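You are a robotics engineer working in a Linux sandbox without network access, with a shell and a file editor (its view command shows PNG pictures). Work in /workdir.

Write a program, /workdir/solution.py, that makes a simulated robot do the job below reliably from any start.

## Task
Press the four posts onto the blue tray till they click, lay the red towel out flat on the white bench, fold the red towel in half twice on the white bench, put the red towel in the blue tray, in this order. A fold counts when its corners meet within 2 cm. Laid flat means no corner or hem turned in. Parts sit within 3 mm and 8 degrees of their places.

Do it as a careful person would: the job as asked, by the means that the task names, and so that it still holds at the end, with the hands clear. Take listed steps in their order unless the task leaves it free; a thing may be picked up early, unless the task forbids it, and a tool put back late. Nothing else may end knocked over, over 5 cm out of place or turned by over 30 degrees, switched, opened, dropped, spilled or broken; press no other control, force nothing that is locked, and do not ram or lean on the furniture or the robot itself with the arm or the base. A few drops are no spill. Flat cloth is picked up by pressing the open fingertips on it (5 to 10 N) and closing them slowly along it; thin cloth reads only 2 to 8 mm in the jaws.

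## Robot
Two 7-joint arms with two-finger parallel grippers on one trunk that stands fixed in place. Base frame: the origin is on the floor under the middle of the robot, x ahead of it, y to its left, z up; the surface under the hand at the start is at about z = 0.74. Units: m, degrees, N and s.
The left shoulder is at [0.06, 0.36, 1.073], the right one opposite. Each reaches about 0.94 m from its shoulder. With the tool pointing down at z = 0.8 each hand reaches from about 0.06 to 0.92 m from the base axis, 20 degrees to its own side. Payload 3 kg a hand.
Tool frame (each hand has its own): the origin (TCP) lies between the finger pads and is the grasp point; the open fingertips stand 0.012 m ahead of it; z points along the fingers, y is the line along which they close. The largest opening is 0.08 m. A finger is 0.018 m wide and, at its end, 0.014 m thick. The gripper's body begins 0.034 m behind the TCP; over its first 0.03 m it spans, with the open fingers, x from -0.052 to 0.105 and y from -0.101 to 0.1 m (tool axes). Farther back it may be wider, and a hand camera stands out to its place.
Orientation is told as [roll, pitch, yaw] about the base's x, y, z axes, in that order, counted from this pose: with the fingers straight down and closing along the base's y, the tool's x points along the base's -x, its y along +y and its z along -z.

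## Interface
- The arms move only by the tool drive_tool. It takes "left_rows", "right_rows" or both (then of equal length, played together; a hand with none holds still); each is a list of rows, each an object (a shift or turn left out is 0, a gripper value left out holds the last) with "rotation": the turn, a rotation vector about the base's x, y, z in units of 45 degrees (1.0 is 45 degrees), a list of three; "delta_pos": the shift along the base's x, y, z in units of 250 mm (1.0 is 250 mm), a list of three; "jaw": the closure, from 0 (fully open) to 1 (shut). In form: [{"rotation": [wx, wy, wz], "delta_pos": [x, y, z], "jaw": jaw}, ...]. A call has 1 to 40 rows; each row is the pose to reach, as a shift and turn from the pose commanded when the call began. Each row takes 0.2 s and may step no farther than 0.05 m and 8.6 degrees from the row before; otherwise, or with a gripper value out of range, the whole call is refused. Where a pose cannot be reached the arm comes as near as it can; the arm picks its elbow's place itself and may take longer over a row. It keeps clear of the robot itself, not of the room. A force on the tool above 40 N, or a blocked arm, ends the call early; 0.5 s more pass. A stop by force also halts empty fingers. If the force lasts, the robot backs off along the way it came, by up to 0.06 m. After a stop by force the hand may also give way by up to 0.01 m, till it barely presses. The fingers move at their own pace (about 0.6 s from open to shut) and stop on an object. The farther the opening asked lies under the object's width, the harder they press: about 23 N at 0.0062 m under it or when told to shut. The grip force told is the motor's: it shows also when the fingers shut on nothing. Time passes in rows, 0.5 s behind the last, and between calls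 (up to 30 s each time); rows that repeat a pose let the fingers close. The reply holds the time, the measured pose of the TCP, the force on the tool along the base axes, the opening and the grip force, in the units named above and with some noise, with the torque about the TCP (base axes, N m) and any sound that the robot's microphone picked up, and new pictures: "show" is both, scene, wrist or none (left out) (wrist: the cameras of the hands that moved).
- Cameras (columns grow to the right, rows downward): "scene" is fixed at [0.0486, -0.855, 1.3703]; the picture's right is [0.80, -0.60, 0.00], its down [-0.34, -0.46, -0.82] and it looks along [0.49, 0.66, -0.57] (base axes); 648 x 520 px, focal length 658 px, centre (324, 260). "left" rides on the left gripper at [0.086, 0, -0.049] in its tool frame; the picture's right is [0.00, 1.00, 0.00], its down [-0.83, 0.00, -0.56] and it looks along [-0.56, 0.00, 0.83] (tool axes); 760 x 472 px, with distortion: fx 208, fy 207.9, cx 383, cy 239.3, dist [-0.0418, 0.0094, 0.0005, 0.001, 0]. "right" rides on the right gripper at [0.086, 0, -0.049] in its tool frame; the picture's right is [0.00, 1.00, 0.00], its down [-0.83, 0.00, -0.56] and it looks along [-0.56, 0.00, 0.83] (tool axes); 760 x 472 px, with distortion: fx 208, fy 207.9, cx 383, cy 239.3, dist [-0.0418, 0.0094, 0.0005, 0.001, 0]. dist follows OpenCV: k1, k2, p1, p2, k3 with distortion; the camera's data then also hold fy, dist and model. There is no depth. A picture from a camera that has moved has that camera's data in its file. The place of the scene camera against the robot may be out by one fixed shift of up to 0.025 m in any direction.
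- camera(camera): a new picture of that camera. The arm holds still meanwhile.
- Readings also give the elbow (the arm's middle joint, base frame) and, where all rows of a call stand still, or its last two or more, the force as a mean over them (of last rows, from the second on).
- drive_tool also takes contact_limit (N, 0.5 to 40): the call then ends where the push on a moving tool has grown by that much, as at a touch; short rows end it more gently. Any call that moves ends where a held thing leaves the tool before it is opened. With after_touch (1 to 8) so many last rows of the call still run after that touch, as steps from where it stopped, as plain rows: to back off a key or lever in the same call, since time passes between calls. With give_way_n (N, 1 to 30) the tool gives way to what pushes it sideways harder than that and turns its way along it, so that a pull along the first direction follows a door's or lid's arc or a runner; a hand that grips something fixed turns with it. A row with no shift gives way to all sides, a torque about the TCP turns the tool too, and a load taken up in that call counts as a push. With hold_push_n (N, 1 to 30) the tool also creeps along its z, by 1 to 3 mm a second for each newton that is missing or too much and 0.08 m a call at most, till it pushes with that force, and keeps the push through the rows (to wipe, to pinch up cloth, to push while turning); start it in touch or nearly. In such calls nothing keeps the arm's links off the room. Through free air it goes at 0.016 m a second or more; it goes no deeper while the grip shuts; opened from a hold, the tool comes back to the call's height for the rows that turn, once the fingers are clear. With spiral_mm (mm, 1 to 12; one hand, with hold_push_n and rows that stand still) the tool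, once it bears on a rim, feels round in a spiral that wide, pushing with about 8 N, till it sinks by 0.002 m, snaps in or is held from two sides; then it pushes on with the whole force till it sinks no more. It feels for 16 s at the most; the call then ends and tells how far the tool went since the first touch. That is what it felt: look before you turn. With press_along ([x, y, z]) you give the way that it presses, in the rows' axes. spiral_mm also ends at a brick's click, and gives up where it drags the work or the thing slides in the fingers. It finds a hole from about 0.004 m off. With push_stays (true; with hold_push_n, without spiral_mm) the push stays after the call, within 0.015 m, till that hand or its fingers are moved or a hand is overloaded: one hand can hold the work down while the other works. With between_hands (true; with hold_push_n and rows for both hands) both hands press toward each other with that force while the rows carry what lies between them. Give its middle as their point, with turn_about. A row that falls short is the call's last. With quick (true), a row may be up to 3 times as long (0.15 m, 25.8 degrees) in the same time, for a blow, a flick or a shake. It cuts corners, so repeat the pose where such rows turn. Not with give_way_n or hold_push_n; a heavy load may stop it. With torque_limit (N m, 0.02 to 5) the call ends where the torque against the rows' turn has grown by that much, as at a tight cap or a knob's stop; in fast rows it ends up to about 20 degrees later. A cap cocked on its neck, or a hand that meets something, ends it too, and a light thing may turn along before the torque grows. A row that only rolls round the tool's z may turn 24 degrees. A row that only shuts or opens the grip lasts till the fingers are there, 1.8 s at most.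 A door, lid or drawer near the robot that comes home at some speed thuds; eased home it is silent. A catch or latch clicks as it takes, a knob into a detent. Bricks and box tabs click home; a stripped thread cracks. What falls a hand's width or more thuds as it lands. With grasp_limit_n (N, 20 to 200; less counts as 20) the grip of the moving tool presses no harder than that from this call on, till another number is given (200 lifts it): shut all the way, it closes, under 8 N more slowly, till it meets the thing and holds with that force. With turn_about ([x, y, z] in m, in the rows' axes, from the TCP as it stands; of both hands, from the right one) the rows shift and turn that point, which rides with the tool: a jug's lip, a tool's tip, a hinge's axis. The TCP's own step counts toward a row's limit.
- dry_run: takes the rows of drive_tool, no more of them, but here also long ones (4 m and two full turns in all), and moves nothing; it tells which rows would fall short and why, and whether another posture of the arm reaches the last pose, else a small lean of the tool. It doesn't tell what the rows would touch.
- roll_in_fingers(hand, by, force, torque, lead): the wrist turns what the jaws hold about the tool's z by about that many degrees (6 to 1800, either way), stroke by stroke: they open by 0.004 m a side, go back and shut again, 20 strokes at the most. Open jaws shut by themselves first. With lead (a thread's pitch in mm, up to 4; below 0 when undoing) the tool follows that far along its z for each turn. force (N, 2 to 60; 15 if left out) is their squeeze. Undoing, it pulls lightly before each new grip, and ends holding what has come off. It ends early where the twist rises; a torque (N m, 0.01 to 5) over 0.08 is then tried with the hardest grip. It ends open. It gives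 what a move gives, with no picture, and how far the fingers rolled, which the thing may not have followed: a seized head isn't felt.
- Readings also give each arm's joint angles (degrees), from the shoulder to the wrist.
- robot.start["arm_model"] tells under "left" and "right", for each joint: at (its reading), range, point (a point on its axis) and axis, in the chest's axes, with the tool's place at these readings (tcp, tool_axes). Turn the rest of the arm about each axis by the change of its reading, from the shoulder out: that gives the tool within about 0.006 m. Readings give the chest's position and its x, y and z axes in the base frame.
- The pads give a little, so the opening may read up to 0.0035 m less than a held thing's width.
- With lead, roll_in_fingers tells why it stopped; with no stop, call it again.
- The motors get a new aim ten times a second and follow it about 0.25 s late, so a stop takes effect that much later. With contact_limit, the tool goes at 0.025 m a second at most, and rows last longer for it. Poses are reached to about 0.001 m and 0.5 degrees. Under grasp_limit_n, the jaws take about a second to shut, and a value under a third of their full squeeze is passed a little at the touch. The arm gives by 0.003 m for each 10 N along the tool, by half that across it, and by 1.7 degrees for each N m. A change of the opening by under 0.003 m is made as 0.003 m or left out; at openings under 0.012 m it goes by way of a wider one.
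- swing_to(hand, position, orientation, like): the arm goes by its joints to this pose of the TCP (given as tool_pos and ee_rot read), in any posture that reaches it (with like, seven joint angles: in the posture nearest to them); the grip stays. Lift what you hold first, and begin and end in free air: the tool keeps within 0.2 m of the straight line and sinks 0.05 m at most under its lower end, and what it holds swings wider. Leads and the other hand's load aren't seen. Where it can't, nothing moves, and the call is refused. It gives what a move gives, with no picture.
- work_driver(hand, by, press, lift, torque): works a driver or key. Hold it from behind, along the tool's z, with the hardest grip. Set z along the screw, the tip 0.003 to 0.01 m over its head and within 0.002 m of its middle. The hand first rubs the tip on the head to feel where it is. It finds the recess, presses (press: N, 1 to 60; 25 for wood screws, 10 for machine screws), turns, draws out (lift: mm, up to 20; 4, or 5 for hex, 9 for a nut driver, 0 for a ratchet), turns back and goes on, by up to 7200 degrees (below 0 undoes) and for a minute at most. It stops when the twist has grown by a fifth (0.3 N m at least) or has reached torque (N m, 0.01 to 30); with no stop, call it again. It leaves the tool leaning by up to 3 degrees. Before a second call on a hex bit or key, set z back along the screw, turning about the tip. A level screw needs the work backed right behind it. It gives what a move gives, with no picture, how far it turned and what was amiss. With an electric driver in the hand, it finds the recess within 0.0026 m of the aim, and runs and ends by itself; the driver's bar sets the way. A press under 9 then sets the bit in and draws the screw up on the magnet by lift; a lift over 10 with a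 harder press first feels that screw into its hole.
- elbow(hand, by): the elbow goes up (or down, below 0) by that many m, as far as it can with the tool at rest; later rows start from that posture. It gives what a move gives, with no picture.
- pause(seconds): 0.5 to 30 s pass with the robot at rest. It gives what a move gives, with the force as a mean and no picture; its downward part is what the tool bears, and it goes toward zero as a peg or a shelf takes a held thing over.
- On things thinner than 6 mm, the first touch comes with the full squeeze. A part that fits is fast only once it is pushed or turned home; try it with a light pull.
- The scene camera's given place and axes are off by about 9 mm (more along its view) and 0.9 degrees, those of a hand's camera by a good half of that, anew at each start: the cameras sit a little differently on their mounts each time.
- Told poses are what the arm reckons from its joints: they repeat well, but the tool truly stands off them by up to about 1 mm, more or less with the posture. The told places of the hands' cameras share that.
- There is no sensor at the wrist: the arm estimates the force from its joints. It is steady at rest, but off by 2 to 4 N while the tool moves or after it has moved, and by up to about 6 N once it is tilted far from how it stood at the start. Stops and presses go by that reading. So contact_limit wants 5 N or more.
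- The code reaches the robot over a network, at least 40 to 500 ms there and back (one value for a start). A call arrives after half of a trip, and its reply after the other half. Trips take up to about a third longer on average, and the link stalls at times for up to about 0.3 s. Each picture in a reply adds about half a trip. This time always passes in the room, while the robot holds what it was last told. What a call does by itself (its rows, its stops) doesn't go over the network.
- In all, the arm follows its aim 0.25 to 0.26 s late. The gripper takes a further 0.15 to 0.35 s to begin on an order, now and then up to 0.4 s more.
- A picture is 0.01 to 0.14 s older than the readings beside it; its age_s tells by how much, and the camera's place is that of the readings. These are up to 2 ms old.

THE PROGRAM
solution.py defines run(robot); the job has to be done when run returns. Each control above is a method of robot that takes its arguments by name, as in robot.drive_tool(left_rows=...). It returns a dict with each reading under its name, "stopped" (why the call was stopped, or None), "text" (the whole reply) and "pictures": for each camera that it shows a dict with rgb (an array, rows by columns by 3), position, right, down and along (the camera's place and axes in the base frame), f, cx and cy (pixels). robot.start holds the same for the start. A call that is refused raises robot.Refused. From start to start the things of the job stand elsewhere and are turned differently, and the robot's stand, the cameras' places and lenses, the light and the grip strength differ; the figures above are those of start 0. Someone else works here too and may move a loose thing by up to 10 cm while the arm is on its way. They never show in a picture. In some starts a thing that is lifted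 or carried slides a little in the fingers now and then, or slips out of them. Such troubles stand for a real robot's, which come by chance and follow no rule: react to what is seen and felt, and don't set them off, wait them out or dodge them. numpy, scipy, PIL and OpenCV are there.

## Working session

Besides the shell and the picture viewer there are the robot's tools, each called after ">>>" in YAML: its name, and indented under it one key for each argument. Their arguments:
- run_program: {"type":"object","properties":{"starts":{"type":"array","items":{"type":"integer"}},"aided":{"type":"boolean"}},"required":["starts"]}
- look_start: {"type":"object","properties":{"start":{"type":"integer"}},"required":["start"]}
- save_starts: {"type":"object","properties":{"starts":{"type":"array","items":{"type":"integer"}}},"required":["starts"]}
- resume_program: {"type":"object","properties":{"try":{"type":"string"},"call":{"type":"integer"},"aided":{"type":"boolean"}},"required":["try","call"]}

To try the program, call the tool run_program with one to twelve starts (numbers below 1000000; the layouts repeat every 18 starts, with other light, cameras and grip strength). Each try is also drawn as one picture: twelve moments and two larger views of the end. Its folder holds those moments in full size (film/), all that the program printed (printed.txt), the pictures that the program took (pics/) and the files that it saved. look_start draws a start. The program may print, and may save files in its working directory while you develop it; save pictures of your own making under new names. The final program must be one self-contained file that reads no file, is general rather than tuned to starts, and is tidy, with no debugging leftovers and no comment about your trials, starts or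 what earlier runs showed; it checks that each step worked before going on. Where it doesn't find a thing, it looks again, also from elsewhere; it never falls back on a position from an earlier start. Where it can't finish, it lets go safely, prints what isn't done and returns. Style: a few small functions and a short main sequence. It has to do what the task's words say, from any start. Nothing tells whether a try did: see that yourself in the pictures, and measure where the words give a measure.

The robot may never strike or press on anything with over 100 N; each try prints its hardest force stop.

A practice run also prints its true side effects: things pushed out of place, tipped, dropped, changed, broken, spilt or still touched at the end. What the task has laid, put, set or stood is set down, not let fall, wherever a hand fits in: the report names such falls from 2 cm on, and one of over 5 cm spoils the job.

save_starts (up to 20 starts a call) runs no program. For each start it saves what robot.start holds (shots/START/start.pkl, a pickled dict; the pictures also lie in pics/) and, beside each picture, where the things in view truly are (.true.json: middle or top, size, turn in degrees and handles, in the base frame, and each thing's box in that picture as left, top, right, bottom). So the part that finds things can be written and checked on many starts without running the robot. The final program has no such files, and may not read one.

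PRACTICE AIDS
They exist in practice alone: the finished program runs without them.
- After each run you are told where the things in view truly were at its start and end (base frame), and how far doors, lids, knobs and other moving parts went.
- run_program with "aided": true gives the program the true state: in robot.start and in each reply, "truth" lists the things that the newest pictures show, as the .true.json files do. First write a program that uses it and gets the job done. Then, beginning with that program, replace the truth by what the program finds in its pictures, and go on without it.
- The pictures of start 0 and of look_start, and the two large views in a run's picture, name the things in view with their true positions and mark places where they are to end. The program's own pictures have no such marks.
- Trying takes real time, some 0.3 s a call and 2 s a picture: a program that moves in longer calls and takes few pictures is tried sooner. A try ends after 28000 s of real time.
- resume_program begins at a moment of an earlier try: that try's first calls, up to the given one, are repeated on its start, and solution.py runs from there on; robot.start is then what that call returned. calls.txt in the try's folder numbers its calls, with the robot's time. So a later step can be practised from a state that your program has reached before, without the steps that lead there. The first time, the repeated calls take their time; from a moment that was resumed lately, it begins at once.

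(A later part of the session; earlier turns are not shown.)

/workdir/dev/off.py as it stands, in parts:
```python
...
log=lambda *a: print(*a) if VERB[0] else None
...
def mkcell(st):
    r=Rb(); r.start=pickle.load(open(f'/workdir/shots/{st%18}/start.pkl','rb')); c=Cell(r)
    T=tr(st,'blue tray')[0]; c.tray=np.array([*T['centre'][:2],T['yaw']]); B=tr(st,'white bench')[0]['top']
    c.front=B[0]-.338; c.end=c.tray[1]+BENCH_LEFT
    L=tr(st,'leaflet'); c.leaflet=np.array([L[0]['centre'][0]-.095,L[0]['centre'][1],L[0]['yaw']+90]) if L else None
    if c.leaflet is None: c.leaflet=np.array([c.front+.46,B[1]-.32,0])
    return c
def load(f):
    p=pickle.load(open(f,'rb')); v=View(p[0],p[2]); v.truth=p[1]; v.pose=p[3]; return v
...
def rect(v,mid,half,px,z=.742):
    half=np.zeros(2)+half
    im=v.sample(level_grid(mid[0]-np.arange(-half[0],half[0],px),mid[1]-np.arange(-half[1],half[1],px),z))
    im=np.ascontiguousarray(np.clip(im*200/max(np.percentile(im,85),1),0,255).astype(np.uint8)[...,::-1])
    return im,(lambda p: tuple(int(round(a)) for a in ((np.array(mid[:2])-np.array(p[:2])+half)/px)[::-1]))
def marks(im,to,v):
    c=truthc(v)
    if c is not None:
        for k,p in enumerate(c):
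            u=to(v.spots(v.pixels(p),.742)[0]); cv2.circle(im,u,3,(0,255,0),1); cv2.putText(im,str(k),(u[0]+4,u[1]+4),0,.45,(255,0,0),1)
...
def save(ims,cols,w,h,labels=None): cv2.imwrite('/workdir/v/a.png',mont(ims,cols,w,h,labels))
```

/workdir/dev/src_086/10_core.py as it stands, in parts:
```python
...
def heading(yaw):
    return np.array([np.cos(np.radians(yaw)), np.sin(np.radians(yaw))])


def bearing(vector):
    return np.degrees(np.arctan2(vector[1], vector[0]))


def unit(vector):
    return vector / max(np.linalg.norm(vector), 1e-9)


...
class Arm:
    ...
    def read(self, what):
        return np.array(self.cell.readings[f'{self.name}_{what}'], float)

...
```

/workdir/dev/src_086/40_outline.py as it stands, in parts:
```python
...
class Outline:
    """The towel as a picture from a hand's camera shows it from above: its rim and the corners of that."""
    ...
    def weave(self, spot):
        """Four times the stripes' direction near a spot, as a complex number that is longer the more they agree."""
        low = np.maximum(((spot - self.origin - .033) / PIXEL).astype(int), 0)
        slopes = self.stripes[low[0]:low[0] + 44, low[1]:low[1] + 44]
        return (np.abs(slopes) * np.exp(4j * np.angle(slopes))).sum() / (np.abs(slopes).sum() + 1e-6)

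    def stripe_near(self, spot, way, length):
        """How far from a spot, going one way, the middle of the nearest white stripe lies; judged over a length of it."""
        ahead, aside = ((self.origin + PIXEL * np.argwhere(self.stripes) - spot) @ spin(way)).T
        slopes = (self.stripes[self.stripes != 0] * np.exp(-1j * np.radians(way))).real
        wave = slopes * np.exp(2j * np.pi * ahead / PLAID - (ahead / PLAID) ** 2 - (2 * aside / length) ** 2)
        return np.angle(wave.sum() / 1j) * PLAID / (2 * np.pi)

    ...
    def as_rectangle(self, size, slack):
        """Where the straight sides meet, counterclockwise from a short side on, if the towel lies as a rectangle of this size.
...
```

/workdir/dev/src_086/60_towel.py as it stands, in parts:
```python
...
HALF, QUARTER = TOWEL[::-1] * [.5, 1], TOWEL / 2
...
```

```bash
cd /workdir; cat dev/tD8.py dev/tD6.py dev/off.py dev/sm.py; ls; ls runs 2>/dev/null | tail -5
```

```text
exec(open('/workdir/dev/off.py').read())
import re,ast
def trl(l): m=re.search(r'(\[\[.*\]\]) (\S+)',l); return np.array(ast.literal_eval(m.group(1)))
for d in sorted(glob.glob('/workdir/runs/08[45]_*')):
    L=open(d+'/log.txt').read().split('\n'); cell=mkcell(int(d.split('start')[1]))
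    pic=lambda k:load(glob.glob(d+'/p%03d_*'%int([x for x in L[:k] if ' kept ' in x][-1].split()[2]))[0])
    for i,l in enumerate(L):
        if 'STAGE fold2' not in l or 'RECT' not in L[i-1] or 'seen' not in L[i-2]: continue
        k=[j for j,x in enumerate(L[:i]) if 'TOWEL taken' in x][-1]; kp=[j for j,x in enumerate(L[:k]) if 'TOWEL seen' in x][-1]
        pre,c=trl(L[kp]),trl(L[i-2]); A,B=Outline(cell,pic(kp)),Outline(cell,pic(i))
        mv=np.linalg.norm((c-pre)[:,:2],axis=1); car=[0,3] if mv[[0,3]].sum()>mv[[1,2]].sum() else [1,2]
        closed=bearing(A.middle-pre[:,:2].mean(0)); r=A.as_rectangle(HALF,.04)
        pair=min(r[:2],r[2:],key=lambda p:np.linalg.norm((p[0].tip+p[1].tip)/2-pre[car,:2].mean(0)))
        h=EndHold(cell,pair,HALF,0,closed); VERB[0]=0
        order=[a.name for a in h.pinches]
        def lg(*a):
            if a[0]=='NEAT': print(d.split('/')[-1],order,h.together,*np.round(a[1:],3))
        log=lg; corners_meet(cell,h,HALF,A,B)
exec(open('/workdir/dev/off.py').read())
import re,ast
def trl(l): m=re.search(r'(\[\[.*\]\]) (\S+)',l); return np.array(ast.literal_eval(m.group(1)))
rows=[]
for d in sorted(glob.glob('/workdir/runs/06[15]_*')+glob.glob('/workdir/runs/08[045]_*')):
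    L=open(d+'/log.txt').read().split('\n'); cell=mkcell(int(d.split('start')[1]))
    pic=lambda k:load(glob.glob(d+'/p%03d_*'%int([x for x in L[:k] if ' kept ' in x][-1].split()[2]))[0])
    for i,l in enumerate(L):
        if 'STAGE fold2' not in l or 'RECT' not in L[i-1] or 'seen' not in L[i-2]: continue
        k=[j for j,x in enumerate(L[:i]) if 'TOWEL taken' in x][-1]; kp=[j for j,x in enumerate(L[:k]) if 'TOWEL seen' in x][-1]
        pre,c=trl(L[kp]),trl(L[i-2]); A,B=Outline(cell,pic(kp)),Outline(cell,pic(i))
        mv=np.linalg.norm((c-pre)[:,:2],axis=1); car=[0,3] if mv[[0,3]].sum()>mv[[1,2]].sum() else [1,2]
        e=max(int(1000*np.linalg.norm((c[a]-c[b])[:2])) for a,b in itertools.combinations(range(4),2))
        ra,rb=A.as_rectangle(HALF,.04),B.as_rectangle(QUARTER,.03)
        if ra is None or rb is None: rows.append((e,d.split('/')[-1],'rejected')); continue
        def meas(T,r,spot,longside):
            tips=np.array([x.tip for x in r]); j=np.linalg.norm(tips-spot,axis=1).argmin()
            a,b=tips[j-1]-tips[j],tips[(j+1)%4]-tips[j]
            if (np.linalg.norm(a)<np.linalg.norm(b))==longside: a,b=b,a
            a,b=unit(a),unit(b); p=tips[j]+.07*a+.06*b
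            return 1000*np.array([T.stripe_near(p,bearing(a),.1),T.stripe_near(p,bearing(b),.1)]),1000*(c[:,:2]-tips[j])@np.c_[a,b],r[j].blunt
        m0,_,_=meas(A,ra,pre[car,:2].mean(0),True); m1,off,bl=meas(B,rb,np.median(c[:,:2],0),False)
        order=sorted(car,key=lambda j:pre[j,2]); order+=[{0:1,1:0,2:3,3:2}[j] for j in order[::-1]]
        tips=np.array([x.tip for x in rb]); sides=np.linalg.norm(np.roll(tips,-1,0)-tips,axis=1)
        w=lambda x:(x+15)%49-15
        rows.append((e,d.split('/')[-1],'pre',((m0+[70,60])%49).round(),'post',((m1+[70,60])%49).round(),'delta',round(w(m1[0]-m0[0])),'true u',off[order,0].round(),'v',off[order,1].round(),'blunt',round(1000*bl),round(1000*max(x.blunt for x in rb)),(1000*sides).round()))
for r in sorted(rows,key=lambda r:r[0]): print(*r)
import glob,json,sys
exec(''.join(open(f).read() for f in sorted(glob.glob('/workdir/src/[1-8]*.py'))))
np.set_printoptions(precision=4,suppress=True,linewidth=200)
log=lambda *a: print(*a) if VERB[0] else None
VERB=[0]
def tr(st,name):
    for c in ('scene','right','left'):
        T=[t for t in json.load(open(f'/workdir/shots/{st%18}/pics/000_{c}.true.json'))['things'] if t['name']==name]
        if T: return T
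class Rb: pass
def mkcell(st):
    r=Rb(); r.start=pickle.load(open(f'/workdir/shots/{st%18}/start.pkl','rb')); c=Cell(r)
    T=tr(st,'blue tray')[0]; c.tray=np.array([*T['centre'][:2],T['yaw']]); B=tr(st,'white bench')[0]['top']
    c.front=B[0]-.338; c.end=c.tray[1]+BENCH_LEFT
    L=tr(st,'leaflet'); c.leaflet=np.array([L[0]['centre'][0]-.095,L[0]['centre'][1],L[0]['yaw']+90]) if L else None
    if c.leaflet is None: c.leaflet=np.array([c.front+.46,B[1]-.32,0])
    return c
def load(f):
    p=pickle.load(open(f,'rb')); v=View(p[0],p[2]); v.truth=p[1]; v.pose=p[3]; return v
def why(arm,ways,opening=.04,n=3):
    ways=np.array([[w[0],*w] for w in ways],float); W=np.repeat(ways,len(POSTURES),0); seeds=np.tile(POSTURES,(len(ways),1))
    seeds[:,0]-=arm.side*bearing((W[:,0,:2]-arm.shoulder).T)
    q,alive=arm.inverse(W[:,0],seeds,rounds=20); P=densify(W,.04,12); out=[]; worst=np.zeros(len(W)); wi=[None]*len(W)
    for k in range(P.shape[1]):
        if not alive.any(): break
        idx=np.where(alive)[0]; q[idx],ok=arm.inverse(P[idx,k],q[idx]); d=arm.discomfort(q[idx],opening,alone=True)
        for i,o,dd in zip(idx,ok,d):
            c,r=arm.spheres(q[i][None],opening); g=(arm.cell.clearance(c)-r)[0]
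            info=(k,P.shape[1],P[i,k].round(2).tolist(),q[i].round().tolist(),'reach' if not o else 'gap %d %.3f'%(g.argmin(),g.min()))
            if not o or np.isinf(dd): alive[i]=False; out.append(info)
            elif dd>worst[i]: worst[i]=dd; wi[i]=info
    print(arm.name,'alive',alive.sum())
    for o in sorted(out,key=lambda o:-o[0])[:3*n:3]: print('   dies',o)
    for i in sorted(np.where(alive)[0],key=lambda i:worst[i])[:1]: print('   best',worst[i].round(2),wi[i])
import sys; sys.path.insert(0,'/workdir/dev'); from mont import mont
def truthc(v):
    for t in v.truth or []:
        if t['name']=='red towel': return np.array(t['own_corners'])
def rect(v,mid,half,px,z=.742):
    half=np.zeros(2)+half
    im=v.sample(level_grid(mid[0]-np.arange(-half[0],half[0],px),mid[1]-np.arange(-half[1],half[1],px),z))
    im=np.ascontiguousarray(np.clip(im*200/max(np.percentile(im,85),1),0,255).astype(np.uint8)[...,::-1])
    return im,(lambda p: tuple(int(round(a)) for a in ((np.array(mid[:2])-np.array(p[:2])+half)/px)[::-1]))
def marks(im,to,v):
    c=truthc(v)
    if c is not None:
        for k,p in enumerate(c):
            u=to(v.spots(v.pixels(p),.742)[0]); cv2.circle(im,u,3,(0,255,0),1); cv2.putText(im,str(k),(u[0]+4,u[1]+4),0,.45,(255,0,0),1)
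def fingers(im,to,x,y,yaw,op):
    for s in (-1,1):
        P=[to(np.array([x,y])+spin(yaw)@[a,s*b]) for a,b in ((-.009,op/2),(.009,op/2),(.009,op/2+.014),(-.009,op/2+.014))]
        cv2.polylines(im,[np.array(P)],True,(255,0,0),1)
def save(ims,cols,w,h,labels=None): cv2.imwrite('/workdir/v/a.png',mont(ims,cols,w,h,labels))
import sys,glob,re,ast,itertools,numpy as np
for d in sorted(glob.glob('/workdir/runs/%s_*'%sys.argv[1])):
    if len(sys.argv)>2 and d.split('start')[1] not in sys.argv[2:]: continue
    L=open(d+'/log.txt').read().split('\n'); out=[]; last=None; n=0; stage=0
    def g():
        c=last; dd=lambda i,j,k=2:int(1000*np.linalg.norm((c[i]-c[j])[:k]))
        return dd
    for l in L:
        if ' TOWEL ' in l:
            m=re.search(r'(\[\[.*\]\]) (\S+)',l); last=np.array(ast.literal_eval(m.group(1))); op=m.group(2)
            if stage==0 and 'seen' in l: out.append(op[1:])
        w=l.split()
        if 'FAULTS' in l: out.append('F%s'%w[-1])
        if 'PINCH' in l and re.search(r'0\.000\d?[,\]]|\b0\.0[,\]]|0\.0[2-7]',l): out.append('miss')
        if 'SLID' in l: out.append('sl')
        if 'STAGE' in l:
            s=w[2]
            if s=='flat': dd=g(); out.append('\n   flat@%s %s z%s'%(w[0],[dd(0,1),dd(1,2),dd(2,3),dd(3,0)],(1000*(last[:,2]-.74)).round().astype(int).tolist())); stage=1
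            elif s=='fold1': dd=g(); out.append('F1@%s %s 03:%d/%d 12:%d/%d'%(w[0],w[3],dd(0,3),dd(0,3,3),dd(1,2),dd(1,2,3))); stage=1 if w[3]=='True' else 0
            elif s in('fold2','done'): dd=g(); out.append('\n   %s@%s %s %s max3d %d'%(s,w[0],w[3],[dd(i,j) for i,j in itertools.combinations(range(4),2)],max(dd(i,j,3) for i,j in itertools.combinations(range(4),2)))); stage=0 if w[3]=='False' else 1
            else: out.append('%s@%s'%(s,w[0]))
    print(d.split('/')[-1],' '.join(out))
build.sh
dev
pics
runs
shots
solution.py
src
start0
v
086_start80
086_start83
086_start86
086_start88
086_start89
```

```bash
cd /workdir; cat dev/tE3.py; (time python3 dev/tE3.py) 2>&1 | tail -40 & sed -i "s#08\[045\]_\*#08[0456]_*#" dev/tD6.py; (time python3 dev/tD6.py) > v/d6.txt 2>&1; wait; cat v/d6.txt
```

```text
exec(open('/workdir/dev/off.py').read())
import re,ast
def trl(l): m=re.search(r'(\[\[.*\]\]) (\S+)',l); return np.array(ast.literal_eval(m.group(1)))
rows=[]
for d in sorted(glob.glob('/workdir/runs/08[456]_*')):
    L=open(d+'/log.txt').read().split('\n')
    for i,l in enumerate(L):
        if 'STAGE fold1' not in l or 'seen' not in ''.join(L[i-4:i]): continue
        k=[j for j,x in enumerate(L[:i]) if 'TOWEL taken' in x][-1]; kp=[j for j,x in enumerate(L[:k]) if 'TOWEL seen' in x][-1]
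        if 'Crease' not in L[k+1]: continue
        pre,c=trl(L[kp]),trl([x for x in L[:i] if 'TOWEL seen' in x][-1])
        e=[int(1000*np.linalg.norm((c[a]-c[b])[:2])) for a,b in((0,3),(1,2))]
        R=lambda x:(lambda m:((1000*np.array(ast.literal_eval(m.group(1)))).round().astype(int),round(float(m.group(2)),3),(1000*np.array(ast.literal_eval(m.group(3)))).round().astype(int)))(re.search(r'RECT (\[.*?\]) (\S+) (\[.*\])',x))
        n=int([x for x in L[:kp] if ' kept ' in x][-1].split()[2]); n2=int([x for x in L[:i] if ' kept ' in x][-1].split()[2])
        rows.append((max(e),d.split('/')[-1],e,'flat',*R([x for x in L[:k] if 'RECT' in x][-1]),'z',(1000*(pre[:,2]-.74)).round().astype(int),'half',*R([x for x in L[:i] if 'RECT' in x][-1]),n,n2))
rows.sort(key=lambda r:r[0])
for r in rows: print(*r)
ims=[];lab=[]
for r in [x for x in rows if x[1][-2:] in('72','80','88','66')]:
  for n in r[-2:]:
    v=load(glob.glob('/workdir/runs/%s/p%03d_*'%(r[1],n))[0]); c=truthc(v); cell=mkcell(int(r[1].split('start')[1])); T=Outline(cell,v)
    im,to=rect(v,T.middle,.31 if n==r[-2] else .24,.0012 if n==r[-2] else .0009); marks(im,to,v); ims.append(im); lab.append(r[1][-2:])
save(ims[::2]+ims[1::2],4,400,400,lab[::2]*2)
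2 086_start73 [1, 2] flat [351 502 342 509] 0.999 [1 6 4 2] z [ 8 15  6  1] half [250 353 260 348] 1.005 [0 0 4 2] 44 49
5 085_start61 [5, 5] flat [350 508 352 492] 0.992 [3 0 6 5] z [1 1 1 4] half [248 354 252 351] 0.999 [1 3 4 0] 31 36
5 086_start89 [4, 5] flat [342 508 351 492] 0.991 [0 0 3 2] z [1 1 4 8] half [259 360 257 353] 1.039 [2 1 5 0] 34 39
6 084_start1 [6, 4] flat [351 496 340 508] 0.994 [0 4 0 9] z [7 5 9 1] half [247 353 252 347] 1.011 [0 0 2 0] 1 6
6 085_start64 [6, 4] flat [350 495 352 508] 1.002 [2 3 0 4] z [15  1  1 11] half [248 357 257 352] 1.013 [0 2 9 1] 35 41
6 085_start67 [6, 5] flat [353 504 343 498] 1.007 [6 1 9 0] z [4 2 2 1] half [252 360 246 354] 1.011 [0 4 1 4] 46 52
9 085_start54 [5, 9] flat [342 512 347 489] 0.986 [0 8 4 5] z [13  1 13  2] half [258 358 261 352] 1.054 [1 4 6 0] 36 42
10 085_start69 [5, 10] flat [351 498 352 503] 1.002 [1 0 0 0] z [ 3 13  1  5] half [261 356 259 358] 1.063 [0 0 0 2] 54 60
12 085_start68 [5, 12] flat [355 493 344 502] 1.0 [0 2 0 1] z [ 1 18  8  1] half [251 363 254 351] 1.029 [0 0 4 0] 116 122
12 086_start79 [12, 6] flat [356 490 340 501] 0.988 [3 1 0 0] z [8 4 9 1] half [249 365 256 348] 1.016 [5 2 5 1] 45 50
13 085_start68 [13, 3] flat [312 501 355 510] 0.986 [1 2 3 4] z [1 1 1 1] half [255 359 247 351] 1.015 [1 7 1 3] 72 77
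16 086_start77 [16, 4] flat [353 499 354 506] 1.007 [6 1 2 0] z [4 1 6 1] half [259 358 264 350] 1.047 [0 1 0 1] 46 52
16 086_start83 [16, 6] flat [348 494 345 511] 0.998 [4 6 0 5] z [10  2  8  1] half [250 365 254 350] 1.015 [6 2 0 2] 65 70
20 085_start66 [15, 20] flat [353 500 352 500] 1.013 [3 0 5 4] z [ 1 13  4  1] half [256 353 262 364] 1.055 [8 0 2 1] 42 48
23 086_start72 [23, 8] flat [354 497 342 499] 1.003 [5 1 6 1] z [10  1  2 19] half [249 357 249 352] 1.012 [0 3 0 1] 48 54
26 086_start80 [26, 15] flat [354 494 349 506] 1.001 [3 4 1 4] z [11  9  8 12] half [251 371 254 346] 1.026 [ 0  4 10  1] 45 50
33 085_start60 [33, 13] flat [329 508 322 510] 0.948 [5 3 0 2] z [13  1  1 19] half [266 339 259 351] 1.033 [ 1 11  0  5] 93 98
52 086_start88 [23, 52] flat [350 509 352 511] 1.025 [3 9 4 1] z [ 8 24  9  1] half [251 364 254 353] 1.027 [0 3 9 0] 52 57

real	0m2.478s
user	0m2.098s
sys	0m0.278s
8 085_start61 pre [40.  1.] post [48. 18.] delta 7 true u [ 5.  0. -1. -3.] v [4. 1. 0. 4.] blunt 5 5 [177. 256. 178. 247.]
9 084_start1 pre [36. 47.] post [46. 19.] delta 11 true u [12.  5.  4.  7.] v [ 3.  4. -2.  1.] blunt 1 2 [182. 251. 181. 257.]
10 065_start19 pre [42.  1.] post [44. 16.] delta 2 true u [12.  8.  8. 18.] v [ 2.  2.  3. -2.] blunt 3 3 [185. 255. 178. 258.]
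10 085_start68 pre [40. 48.] post [46. 20.] delta 5 true u [4. 5. 7. 4.] v [-1.  5.  7. -3.] blunt 1 5 [185. 258. 184. 250.]
10 085_start69 pre [23. 17.] post [33.  5.] delta 10 true u [10.  2.  5. 11.] v [ 9.  4. -1. -1.] blunt 4 11 [184. 253. 169. 253.]
11 061_start31 pre [40.  2.] post [47. 16.] delta 7 true u [8. 1. 4. 3.] v [ 1. 10.  1. -2.] blunt 1 5 [177. 255. 181. 266.]
13 085_start66 pre [28. 18.] post [29.  6.] delta 1 true u [10.  2. 11. 15.] v [ 7.  9. -0.  6.] blunt 8 8 [171. 252. 182. 253.]
16 061_start33 pre [37. 45.] post [41. 22.] delta 4 true u [ 3.  3.  9. 15.] v [ 7.  1. 13. -2.] blunt 6 6 [179. 256. 179. 265.]
18 061_start24 pre [38. 26.] post [6. 4.] delta 17 true u [21. 10. 14. 12.] v [ 7. 18. 14. -0.] blunt 15 15 [190. 258. 177. 252.]
18 061_start34 pre [39. 48.] post [45. 18.] delta 6 true u [10.  8. 25. 23.] v [ 5.  4. -6. -0.] blunt 8 8 [186. 251. 180. 262.]
19 061_start21 pre [43. 20.] post [ 4. 48.] delta 11 true u [18. 11. -0. -0.] v [-4.  2.  3. -5.] blunt 4 4 [182. 262. 182. 252.]
21 085_start54 pre [24. 20.] post [31.  9.] delta 7 true u [10.  5. 22. 26.] v [9. 2. 2. 4.] blunt 3 13 [178. 253. 186. 257.]
23 061_start28 pre [26. 47.] post [36. 18.] delta 10 true u [20.  4.  0.  8.] v [ 4.  0. -7. -8.] blunt 0 7 [178. 253. 178. 265.]
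23 065_start46 pre [39.  1.] post [ 8. 21.] delta 18 true u [27. 10. 10.  6.] v [ 5. 20. -1.  8.] blunt 14 14 [189. 256. 176. 263.]
24 061_start25 pre [24. 27.] post [36.  3.] delta 12 true u [10.  3. 21. 15.] v [  8.  12.  -5. -10.] blunt 12 12 [181. 254. 172. 245.]
24 085_start64 pre [40.  0.] post [43. 23.] delta 3 true u [16. -0. 13. 14.] v [20. 16. -4. -1.] blunt 14 14 [184. 256. 181. 256.]
26 061_start22 pre [42. 11.] post [49. 45.] delta 7 true u [16. -3.  5.  5.] v [-6. 14.  8. -6.] blunt 3 18 [181. 255. 184. 252.]
29 085_start67 pre [22. 48.] post [ 1. 21.] delta 28 true u [29.  1.  6.  2.] v [6. 2. 6. 8.] blunt 2 7 [176. 252. 190. 260.]
37 065_start47 pre [23. 12.] post [42. 20.] delta 18 true u [ 8. 24. 29. 36.] v [24. 10. -0.  1.] blunt 24 24 [196. 272. 159. 264.]
46 085_start65 pre [39. 22.] post [ 8. 15.] delta 18 true u [26.  6. 40. 29.] v [33. 31.  6.  3.] blunt 32 32 [201. 244. 174. 263.]
47 061_start32 pre [24. 35.] post [47. 46.] delta 23 true u [32.  1. 10.  3.] v [-3. 31. 33. 14.] blunt 19 19 [192. 263. 176. 276.]
67 061_start29 pre [40.  8.] post [45. 16.] delta 4 true u [ 3.  6.  4. -2.] v [ 4. 66. 68.  1.] blunt 4 4 [177. 258. 180. 257.]
84 065_start26 pre [38. 27.] post [33. 46.] delta -5 true u [82. 75.  3. -1.] v [12. 28. 18. -1.] blunt 5 16 [165. 258. 179. 264.]
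92 065_start135 pre [26.  1.] post [27. 15.] delta 1 true u [14. -2. 15. -5.] v [-1. 15. 92. 12.] blunt 9 9 [172. 261. 173. 264.]
150 085_start58 pre [24. 19.] post [29. 43.] delta 5 true u [ 6. 89.  4.  1.] v [ -6. 113.  39.  -3.] blunt 2 18 [168. 258. 184. 255.]
227 080_start9 pre [43.  1.] post [36. 45.] delta -7 true u [  9. 165. 120.  18.] v [157. -12.   2. 169.] blunt 0 19 [158. 234. 190. 253.]
237 086_start88 rejected
255 085_start60 pre [34. 20.] post [11. 21.] delta 26 true u [229. 115.   7.  19.] v [157.  19.  20.  23.] blunt 17 17 [145. 240. 173. 260.]
282 065_start23 pre [26. 23.] post [32. 18.] delta 7 true u [226.  30.   5.  13.] v [200.  13.  15.   5.] blunt 13 13 [183. 256. 174. 252.]
302 085_start68 rejected

real	0m10.767s
user	0m9.628s
sys	0m0.994s
```

```bash
cd /workdir; python3 dev/sm.py 086; python3 dev/sm.py 085
```

```text
086_start72 posts@351 .22 .38 .59 .29 .56 miss .97 F2 .98 sl .98 .98 F0 
   flat@2269 [342, 511, 330, 494] z[10, 1, 2, 19] F1@2454 True 03:23/28 12:8/9 
   fold2@2650 True [270, 5, 14, 272, 258, 19] max3d 272 sl miss sl sl 
   done@2976 707.3 [194, 9, 17, 194, 177, 21] max3d 194
086_start73 posts@323 .24 .33 .49 .62 .61 .32 .32 .59 .98 F0 
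   flat@2713 [339, 498, 345, 512] z[8, 15, 6, 1] F1@2877 True 03:1/2 12:2/15 
   fold2@3067 False [13, 9, 10, 4, 3, 2] max3d 21 .26 .2 .23
086_start74 
086_start75 posts@453 .24 miss .44 miss .59 .26 .33 .33 .61 .38 .2 .41 .51 miss .93 F3 .93 F2
086_start76 posts@327 .24 .4 .58 .96 F2 .97 F2 .84 F4 .91 F4 miss .96 F2 .97 F2 .92 F4 .92 F4 miss .99 F0 
   flat@2675 [347, 516, 341, 496] z[1, 9, 13, 1] sl sl F1@3047 True 03:12/18 12:6/9 
   fold2@3193 False [11, 16, 12, 5, 2, 4] max3d 16 .26 .41 .6
086_start77 posts@492 .2 miss .38 miss .54 .94 F2 .94 F2 .95 F2 .99 F0 
   flat@2213 [355, 514, 347, 504] z[4, 1, 6, 1] F1@2396 True 03:16/16 12:4/4 
   fold2@2581 False [7, 12, 18, 5, 11, 6] max3d 19 .26 .21 .2 .26 .3 .46
086_start79 posts@397 .25 .36 .53 .92 F3 .92 F3 .97 F3 .97 F0 
   flat@1927 [348, 513, 353, 503] z[8, 4, 9, 1] F1@2170 True 03:12/12 12:6/9 
   fold2@2377 False [266, 271, 263, 5, 5, 10] max3d 271 .28 .24 .34 .34 .53 .69 miss .87
086_start80 posts@463 .2 .3 .84 miss .95 F3 .96 F1 .97 F1 .97 F0 
   flat@2055 [347, 505, 333, 493] z[11, 9, 8, 12] F1@2281 True 03:26/30 12:15/21 
   fold2@2450 False [4, 20, 22, 16, 19, 18] max3d 26 .27 .2 .31 .36 .36 miss .27 miss
086_start83 posts@361 .22 miss .3 .44 .34 .4 .57 .93 sl .92 .92 sl .91 .91 sl .9 .9 F3 .9 F3 .86 F3 .87 F3 .97 F0 
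   flat@3035 [350, 513, 341, 503] z[10, 2, 8, 1] F1@3189 True 03:16/16 12:6/11 
   fold2@3449 True [15, 21, 11, 6, 4, 10] max3d 21 sl
086_start86 posts@336 .23 .47 .17 .36 .61 .95 F3 .97 F3 miss .96 F2 .97 F3 .31 .28 .47 .58 .58 .59 .19
086_start88 posts@422 .23 .48 .57 miss .24 .33 .65 .95 F1 .96 sl .96 .96 F2 .98 F1 .98 F0 
   flat@2636 [334, 499, 329, 495] z[8, 24, 9, 1] F1@2848 True 03:23/23 12:52/52 sl 
   fold2@3073 False [237, 13, 23, 237, 215, 22] max3d 237 .29 .48 .59 miss
086_start89 posts@398 .24 miss miss .47 miss .58 .96 F0 
   flat@1559 [346, 503, 347, 515] z[1, 1, 4, 8] F1@1877 True 03:4/5 12:5/7 
   fold2@2178 False [5, 286, 2, 287, 8, 284] max3d 287 .29 .36 .62 .2 .43 .43 .61 .59 .34
085_start54 posts@259 .22 .4 .48 .88 .96 F0 
   flat@1014 [338, 495, 339, 501] z[13, 1, 13, 2] F1@1233 True 03:5/13 12:9/13 
   fold2@1431 True [16, 13, 4, 8, 21, 16] max3d 22 sl sl 
   done@1710 628.5 [13, 8, 4, 7, 17, 13] max3d 18
085_start57 
085_start58 posts@253 .24 miss .39 miss .58 .98 F0 
   flat@859 [347, 504, 350, 516] z[7, 8, 6, 1] F1@1152 True 03:38/45 12:51/52 
   fold2@1321 True [116, 45, 42, 149, 150, 6] max3d 150 sl sl sl 
   done@1631 592.1 [117, 41, 42, 144, 151, 11] max3d 151
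085_start60 posts@327 .2 .41 miss miss .85 F4 .88 F4 .91 F4 .9 F4 .0 F1 .0 F1 .93 F4 .92 F4 .91 F4 .9 F2 .93 F0 
   flat@2144 [305, 515, 306, 497] z[13, 1, 1, 19] F1@2338 True 03:33/37 12:13/13 
   fold2@2563 True [108, 97, 174, 12, 255, 243] max3d 255 sl sl sl 
   done@2848 1122.0 [76, 64, 104, 12, 172, 160] max3d 172
085_start61 posts@266 .25 .47 .9 .98 F0 
   flat@784 [351, 495, 352, 511] z[1, 1, 1, 4] F1@932 True 03:5/5 12:5/5 
   fold2@1142 True [8, 7, 6, 4, 4, 1] max3d 12 sl sl 
   done@1362 496.5 [15, 13, 10, 2, 5, 3] max3d 18
085_start62 
085_start64 posts@338 .2 .51 miss .58 .98 F0 
   flat@858 [348, 516, 352, 486] z[15, 1, 1, 11] F1@1003 True 03:6/16 12:4/4 
   fold2@1190 True [20, 24, 17, 4, 22, 24] max3d 30 sl sl 
   done@1409 561.4 [17, 19, 15, 2, 20, 22] max3d 26
085_start65 posts@266 .22 .28 .84 .24 .23 .42 .58 .97 F0 
   flat@1367 [342, 507, 345, 509] z[2, 16, 1, 3] F1@1660 True 03:14/14 12:10/12 
   fold2@1839 True [46, 39, 20, 11, 33, 31] max3d 46 sl sl 
   done@2066 739.7 [39, 33, 21, 10, 27, 27] max3d 40
085_start66 posts@275 .2 .38 .54 miss .91 F3 .92 F3 .99 F0 
   flat@1164 [338, 504, 347, 506] z[1, 13, 4, 1] F1@1331 True 03:15/16 12:20/25 
   fold2@1530 True [13, 7, 7, 8, 13, 5] max3d 17 sl sl 
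   done@1790 673.9 [10, 10, 5, 10, 13, 8] max3d 18
085_start67 posts@309 .21 .38 .56 miss .92 F4 .94 F2 .98 F0 
   flat@1198 [347, 511, 343, 502] z[4, 2, 2, 1] F1@1389 True 03:6/8 12:5/6 
   fold2@1570 True [26, 6, 4, 29, 23, 6] max3d 29 sl sl 
   done@1793 692.8 [29, 6, 5, 26, 24, 3] max3d 31
085_start68 posts@259 .23 .35 .57 .94 F2 .95 F2 .95 F2 .96 F2 .96 F2 .95 F2 .95 F2 .96 F2 .96 F2 .95 F2 .95 F2 .95 F2 .95 F2 .96 F0 
   flat@1234 [352, 505, 292, 509] z[1, 1, 1, 1] F1@1411 True 03:13/13 12:3/3 
   fold2@1606 False [302, 14, 6, 293, 297, 16] max3d 302 .29 .2 .37 .59 .89 miss .96 sl .96 .96 F3 .96 F2 .96 F2 .97 F0 
   flat@2693 [343, 500, 352, 499] z[1, 18, 8, 1] F1@2834 True 03:5/5 12:12/15 sl 
   fold2@3073 True [2, 8, 6, 10, 8, 2] max3d 16 sl
085_start69 posts@235 .23 miss .47 .58 .38 .37 .53 .36 .33 .58 .87 .98 F1 .98 F0 
   flat@1967 [348, 510, 357, 511] z[3, 13, 1, 5] F1@2134 True 03:5/5 12:10/11 sl 
   fold2@2382 True [5, 10, 6, 10, 10, 10] max3d 11 sl sl 
   done@2627 869.8 [5, 11, 5, 10, 10, 12] max3d 14
```

```bash
cd /workdir; cat > dev/tF1.py <<'E'
exec(open('/workdir/dev/off.py').read())
import re,ast
def trl(l): m=re.search(r'(\[\[.*\]\]) (\S+)',l); return np.array(ast.literal_eval(m.group(1)))
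rows=[]
for d in sorted(glob.glob('/workdir/runs/06[15]_*')+glob.glob('/workdir/runs/08[04-9]_*')):
    L=[l for l in open(d+'/log.txt').read().split('\n') if 'NEAT' not in l]; cell=mkcell(int(d.split('start')[1]))
    pic=lambda k:load(glob.glob(d+'/p%03d_*'%int([x for x in L[:k] if ' kept ' in x][-1].split()[2]))[0])
    for i,l in enumerate(L):
        if 'STAGE fold2' not in l or 'seen' not in ''.join(L[i-6:i]): continue
        ii=[j for j in range(i-6,i) if 'TOWEL seen' in L[j]][-1]
        k=[j for j,x in enumerate(L[:i]) if 'TOWEL taken' in x][-1]; kp=[j for j,x in enumerate(L[:k]) if 'TOWEL seen' in x][-1]
        pre,c=trl(L[kp]),trl(L[ii]); v=pic(ii); A,B=Outline(cell,pic(kp)),Outline(cell,v)
        mv=np.linalg.norm((c-pre)[:,:2],axis=1); car=[0,3] if mv[[0,3]].sum()>mv[[1,2]].sum() else [1,2]
        e=max(int(1000*np.linalg.norm((c[a]-c[b])[:2])) for a,b in itertools.combinations(range(4),2))
        ra,rb=A.as_rectangle(HALF,.04),B.as_rectangle(QUARTER,.03)
        if ra is None or rb is None: continue
        def meas(T,r,spot,longside):
            tips=np.array([x.tip for x in r]); j=np.linalg.norm(tips-spot,axis=1).argmin()
            a,b=tips[j-1]-tips[j],tips[(j+1)%4]-tips[j]
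            if (np.linalg.norm(a)<np.linalg.norm(b))==longside: a,b=b,a
            a,b=unit(a),unit(b); p=tips[j]+.07*a+.06*b
            wv=[-(T.weave(tips[j]-q*heading(r[j].outward))*np.exp(-4j*np.radians(r[j].outward))).real for q in (.04,.08)]
            return 1000*np.array([T.stripe_near(p,bearing(a),.1),T.stripe_near(p,bearing(b),.1)]),1000*(c[:,:2]-tips[j])@np.c_[a,b],r[j].blunt,np.round(wv,2)
        m0,_,_,w0=meas(A,ra,pre[car,:2].mean(0),True); m1,off,bl,w1=meas(B,rb,np.median(c[:,:2],0),False)
        m2,_,_,w2=meas(A,ra,np.delete(pre,car,0)[:,:2].mean(0),True)
        order=sorted(car,key=lambda j:pre[j,2]); order+=[{0:1,1:0,2:3,3:2}[j] for j in order[::-1]]
        tips=np.array([x.tip for x in rb]); sides=np.linalg.norm(np.roll(tips,-1,0)-tips,axis=1)
        dist=[cv2.pointPolygonTest(tips.astype(np.float32),p.tolist(),True) for p in B.rim]
        w=lambda x:(x+15)%49-15
        rows.append((e,d.split('/')[-1][:3]+'_'+d.split('start')[1],'delta',round(w(m1[0]-m0[0])),'u',off[order,0].round(),'v',off[order,1].round(),'blunt',round(1000*bl),round(1000*max(x.blunt for x in rb)),'out',round(-1000*min(dist)),'in',round(1000*max(dist)),(1000*sides).round(),'weave',w0,w2,w1))
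        if e>20 and max(x.blunt for x in rb)<.017 or e<11:
            im,to=rect(v,B.middle,.18,.0009); marks(im,to,v); rows[-1]+=(im,)
rows.sort(key=lambda r:r[0])
for r in rows: print(*[x for x in r if np.ndim(x)<3])
R=[r for r in rows if np.ndim(r[-1])==3]; R=R[:2]+[r for r in R if r[0]>20][-13:]
save([r[-1] for r in R],5,360,360,['%s %d'%(r[1],r[0]) for r in R])
E
python3 dev/tF1.py
```

```text
8 085_61 delta 7 u [ 5.  0. -1. -3.] v [4. 1. 0. 4.] blunt 5 5 out 5 in 4 [177. 256. 178. 247.] weave [0.47 0.36] [0.4  0.39] [0.31 0.38]
9 084_1 delta 11 u [12.  5.  4.  7.] v [ 3.  4. -2.  1.] blunt 1 2 out 5 in 2 [182. 251. 181. 257.] weave [0.46 0.41] [0.42 0.36] [0.27 0.37]
10 065_19 delta 2 u [12.  8.  8. 18.] v [ 2.  2.  3. -2.] blunt 3 3 out 6 in 3 [185. 255. 178. 258.] weave [0.37 0.32] [0.4  0.33] [0.32 0.46]
10 085_68 delta 5 u [4. 5. 7. 4.] v [-1.  5.  7. -3.] blunt 1 5 out 5 in 5 [185. 258. 184. 250.] weave [0.41 0.41] [0.34 0.35] [0.3  0.29]
10 085_69 delta 10 u [10.  2.  5. 11.] v [ 9.  4. -1. -1.] blunt 4 11 out 5 in 7 [184. 253. 169. 253.] weave [0.24 0.3 ] [0.4  0.34] [0.09 0.32]
11 061_31 delta 7 u [8. 1. 4. 3.] v [ 1. 10.  1. -2.] blunt 1 5 out 5 in 4 [177. 255. 181. 266.] weave [0.31 0.35] [0.32 0.35] [0.21 0.41]
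13 085_66 delta 1 u [10.  2. 11. 15.] v [ 7.  9. -0.  6.] blunt 8 8 out 7 in 6 [171. 252. 182. 253.] weave [0.27 0.22] [0.34 0.29] [0.37 0.43]
13 086_73 delta 18 u [20. 10. 11.  7.] v [5. 6. 4. 5.] blunt 4 4 out 4 in 3 [180. 254. 183. 258.] weave [0.44 0.44] [0.43 0.38] [0.24 0.41]
16 061_33 delta 4 u [ 3.  3.  9. 15.] v [ 7.  1. 13. -2.] blunt 6 6 out 4 in 5 [179. 256. 179. 265.] weave [0.41 0.2 ] [0.33 0.45] [0.36 0.33]
16 086_76 delta 1 u [8. 6. 2. 8.] v [-0.  4. 15.  4.] blunt 8 15 out 6 in 11 [181. 265. 185. 256.] weave [0.28 0.3 ] [0.35 0.3 ] [0.41 0.34]
18 061_24 delta 17 u [21. 10. 14. 12.] v [ 7. 18. 14. -0.] blunt 15 15 out 7 in 11 [190. 258. 177. 252.] weave [0.42 0.23] [0.31 0.26] [0.28 0.54]
18 061_34 delta 6 u [10.  8. 25. 23.] v [ 5.  4. -6. -0.] blunt 8 8 out 6 in 6 [186. 251. 180. 262.] weave [0.33 0.29] [0.34 0.3 ] [0.29 0.43]
18 086_77 delta 8 u [13.  3.  5.  8.] v [16.  0.  7. 12.] blunt 3 14 out 8 in 11 [183. 263. 182. 246.] weave [0.39 0.23] [0.36 0.36] [0.07 0.42]
19 061_21 delta 11 u [18. 11. -0. -0.] v [-4.  2.  3. -5.] blunt 4 4 out 5 in 7 [182. 262. 182. 252.] weave [0.34 0.36] [0.26 0.36] [0.39 0.36]
21 085_54 delta 7 u [10.  5. 22. 26.] v [9. 2. 2. 4.] blunt 3 13 out 6 in 9 [178. 253. 186. 257.] weave [0.28 0.24] [0.3  0.29] [0.31 0.43]
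21 086_83 delta 10 u [17.  7. -1.  3.] v [ 7.  3. -4.  1.] blunt 0 9 out 6 in 7 [184. 260. 181. 257.] weave [0.37 0.41] [0.33 0.3 ] [0.23 0.37]
22 086_80 delta 5 u [28.  5. 13. 24.] v [14. 15. -1. 12.] blunt 17 17 out 7 in 11 [193. 252. 182. 264.] weave [0.44 0.51] [0.32 0.37] [0.23 0.32]
23 061_28 delta 10 u [20.  4.  0.  8.] v [ 4.  0. -7. -8.] blunt 0 7 out 5 in 6 [178. 253. 178. 265.] weave [0.32 0.29] [0.33 0.29] [0.2  0.31]
23 065_46 delta 18 u [27. 10. 10.  6.] v [ 5. 20. -1.  8.] blunt 14 14 out 7 in 9 [189. 256. 176. 263.] weave [0.42 0.34] [0.36 0.29] [0.43 0.4 ]
24 061_25 delta 12 u [10.  3. 21. 15.] v [  8.  12.  -5. -10.] blunt 12 12 out 9 in 11 [181. 254. 172. 245.] weave [0.42 0.26] [0.27 0.19] [0.2  0.31]
24 085_64 delta 3 u [16. -0. 13. 14.] v [20. 16. -4. -1.] blunt 14 14 out 7 in 10 [184. 256. 181. 256.] weave [0.3  0.41] [0.28 0.29] [0.34 0.3 ]
26 061_22 delta 7 u [16. -3.  5.  5.] v [-6. 14.  8. -6.] blunt 3 18 out 7 in 13 [181. 255. 184. 252.] weave [0.08 0.17] [0.32 0.27] [0.24 0.33]
29 085_67 delta 28 u [29.  1.  6.  2.] v [6. 2. 6. 8.] blunt 2 7 out 6 in 5 [176. 252. 190. 260.] weave [0.31 0.39] [0.37 0.43] [0.22 0.34]
37 065_47 delta 18 u [ 8. 24. 29. 36.] v [24. 10. -0.  1.] blunt 24 24 out 7 in 17 [196. 272. 159. 264.] weave [0.38 0.39] [0.34 0.35] [0.21 0.32]
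46 085_65 delta 18 u [26.  6. 40. 29.] v [33. 31.  6.  3.] blunt 32 32 out 11 in 22 [201. 244. 174. 263.] weave [0.38 0.3 ] [0.26 0.31] [0.28 0.35]
47 061_32 delta 23 u [32.  1. 10.  3.] v [-3. 31. 33. 14.] blunt 19 19 out 8 in 17 [192. 263. 176. 276.] weave [0.33 0.25] [0.26 0.21] [-0.01  0.25]
67 061_29 delta 4 u [ 3.  6.  4. -2.] v [ 4. 66. 68.  1.] blunt 4 4 out 8 in 4 [177. 258. 180. 257.] weave [0.02 0.11] [0.07 0.16] [0.28 0.35]
84 065_26 delta -5 u [82. 75.  3. -1.] v [12. 28. 18. -1.] blunt 5 16 out 10 in 14 [165. 258. 179. 264.] weave [0.33 0.22] [0.33 0.18] [0.09 0.05]
92 065_135 delta 1 u [14. -2. 15. -5.] v [-1. 15. 92. 12.] blunt 9 9 out 6 in 8 [172. 261. 173. 264.] weave [0.03 0.17] [0.39 0.47] [0.37 0.36]
150 085_58 delta 5 u [ 6. 89.  4.  1.] v [ -6. 113.  39.  -3.] blunt 2 18 out 12 in 17 [168. 258. 184. 255.] weave [0.4 0.2] [0.29 0.09] [0.39 0.3 ]
227 080_9 delta -7 u [  9. 165. 120.  18.] v [157. -12.   2. 169.] blunt 0 19 out 16 in 12 [158. 234. 190. 253.] weave [0.39 0.31] [0.39 0.32] [0.35 0.2 ]
255 085_60 delta 26 u [229. 115.   7.  19.] v [157.  19.  20.  23.] blunt 17 17 out 73 in 12 [145. 240. 173. 260.] weave [0.38 0.27] [0.39 0.36] [0.47 0.39]
271 086_79 delta -4 u [205.   9.  -0.   4.] v [163.  -2.  -3.   0.] blunt 1 18 out 43 in 12 [198. 265. 158. 245.] weave [0.38 0.47] [0.35 0.31] [0.4  0.34]
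272 086_72 delta 0 u [222.   0.   4.  -1.] v [160.   1.  20.   7.] blunt 0 5 out 57 in 5 [149. 251. 192. 249.] weave [0.28 0.4 ] [0.11 0.35] [0.37 0.36]
282 065_23 delta 7 u [226.  30.   5.  13.] v [200.  13.  15.   5.] blunt 13 13 out 37 in 9 [183. 256. 174. 252.] weave [0.22 0.27] [0.22 0.27] [0.23 0.32]
287 086_89 delta 3 u [238.   5.   3.   4.] v [180.   5.  11.  14.] blunt 4 16 out 35 in 16 [195. 267. 187. 233.] weave [0.32 0.32] [0.36 0.32] [0.37 0.26]
```

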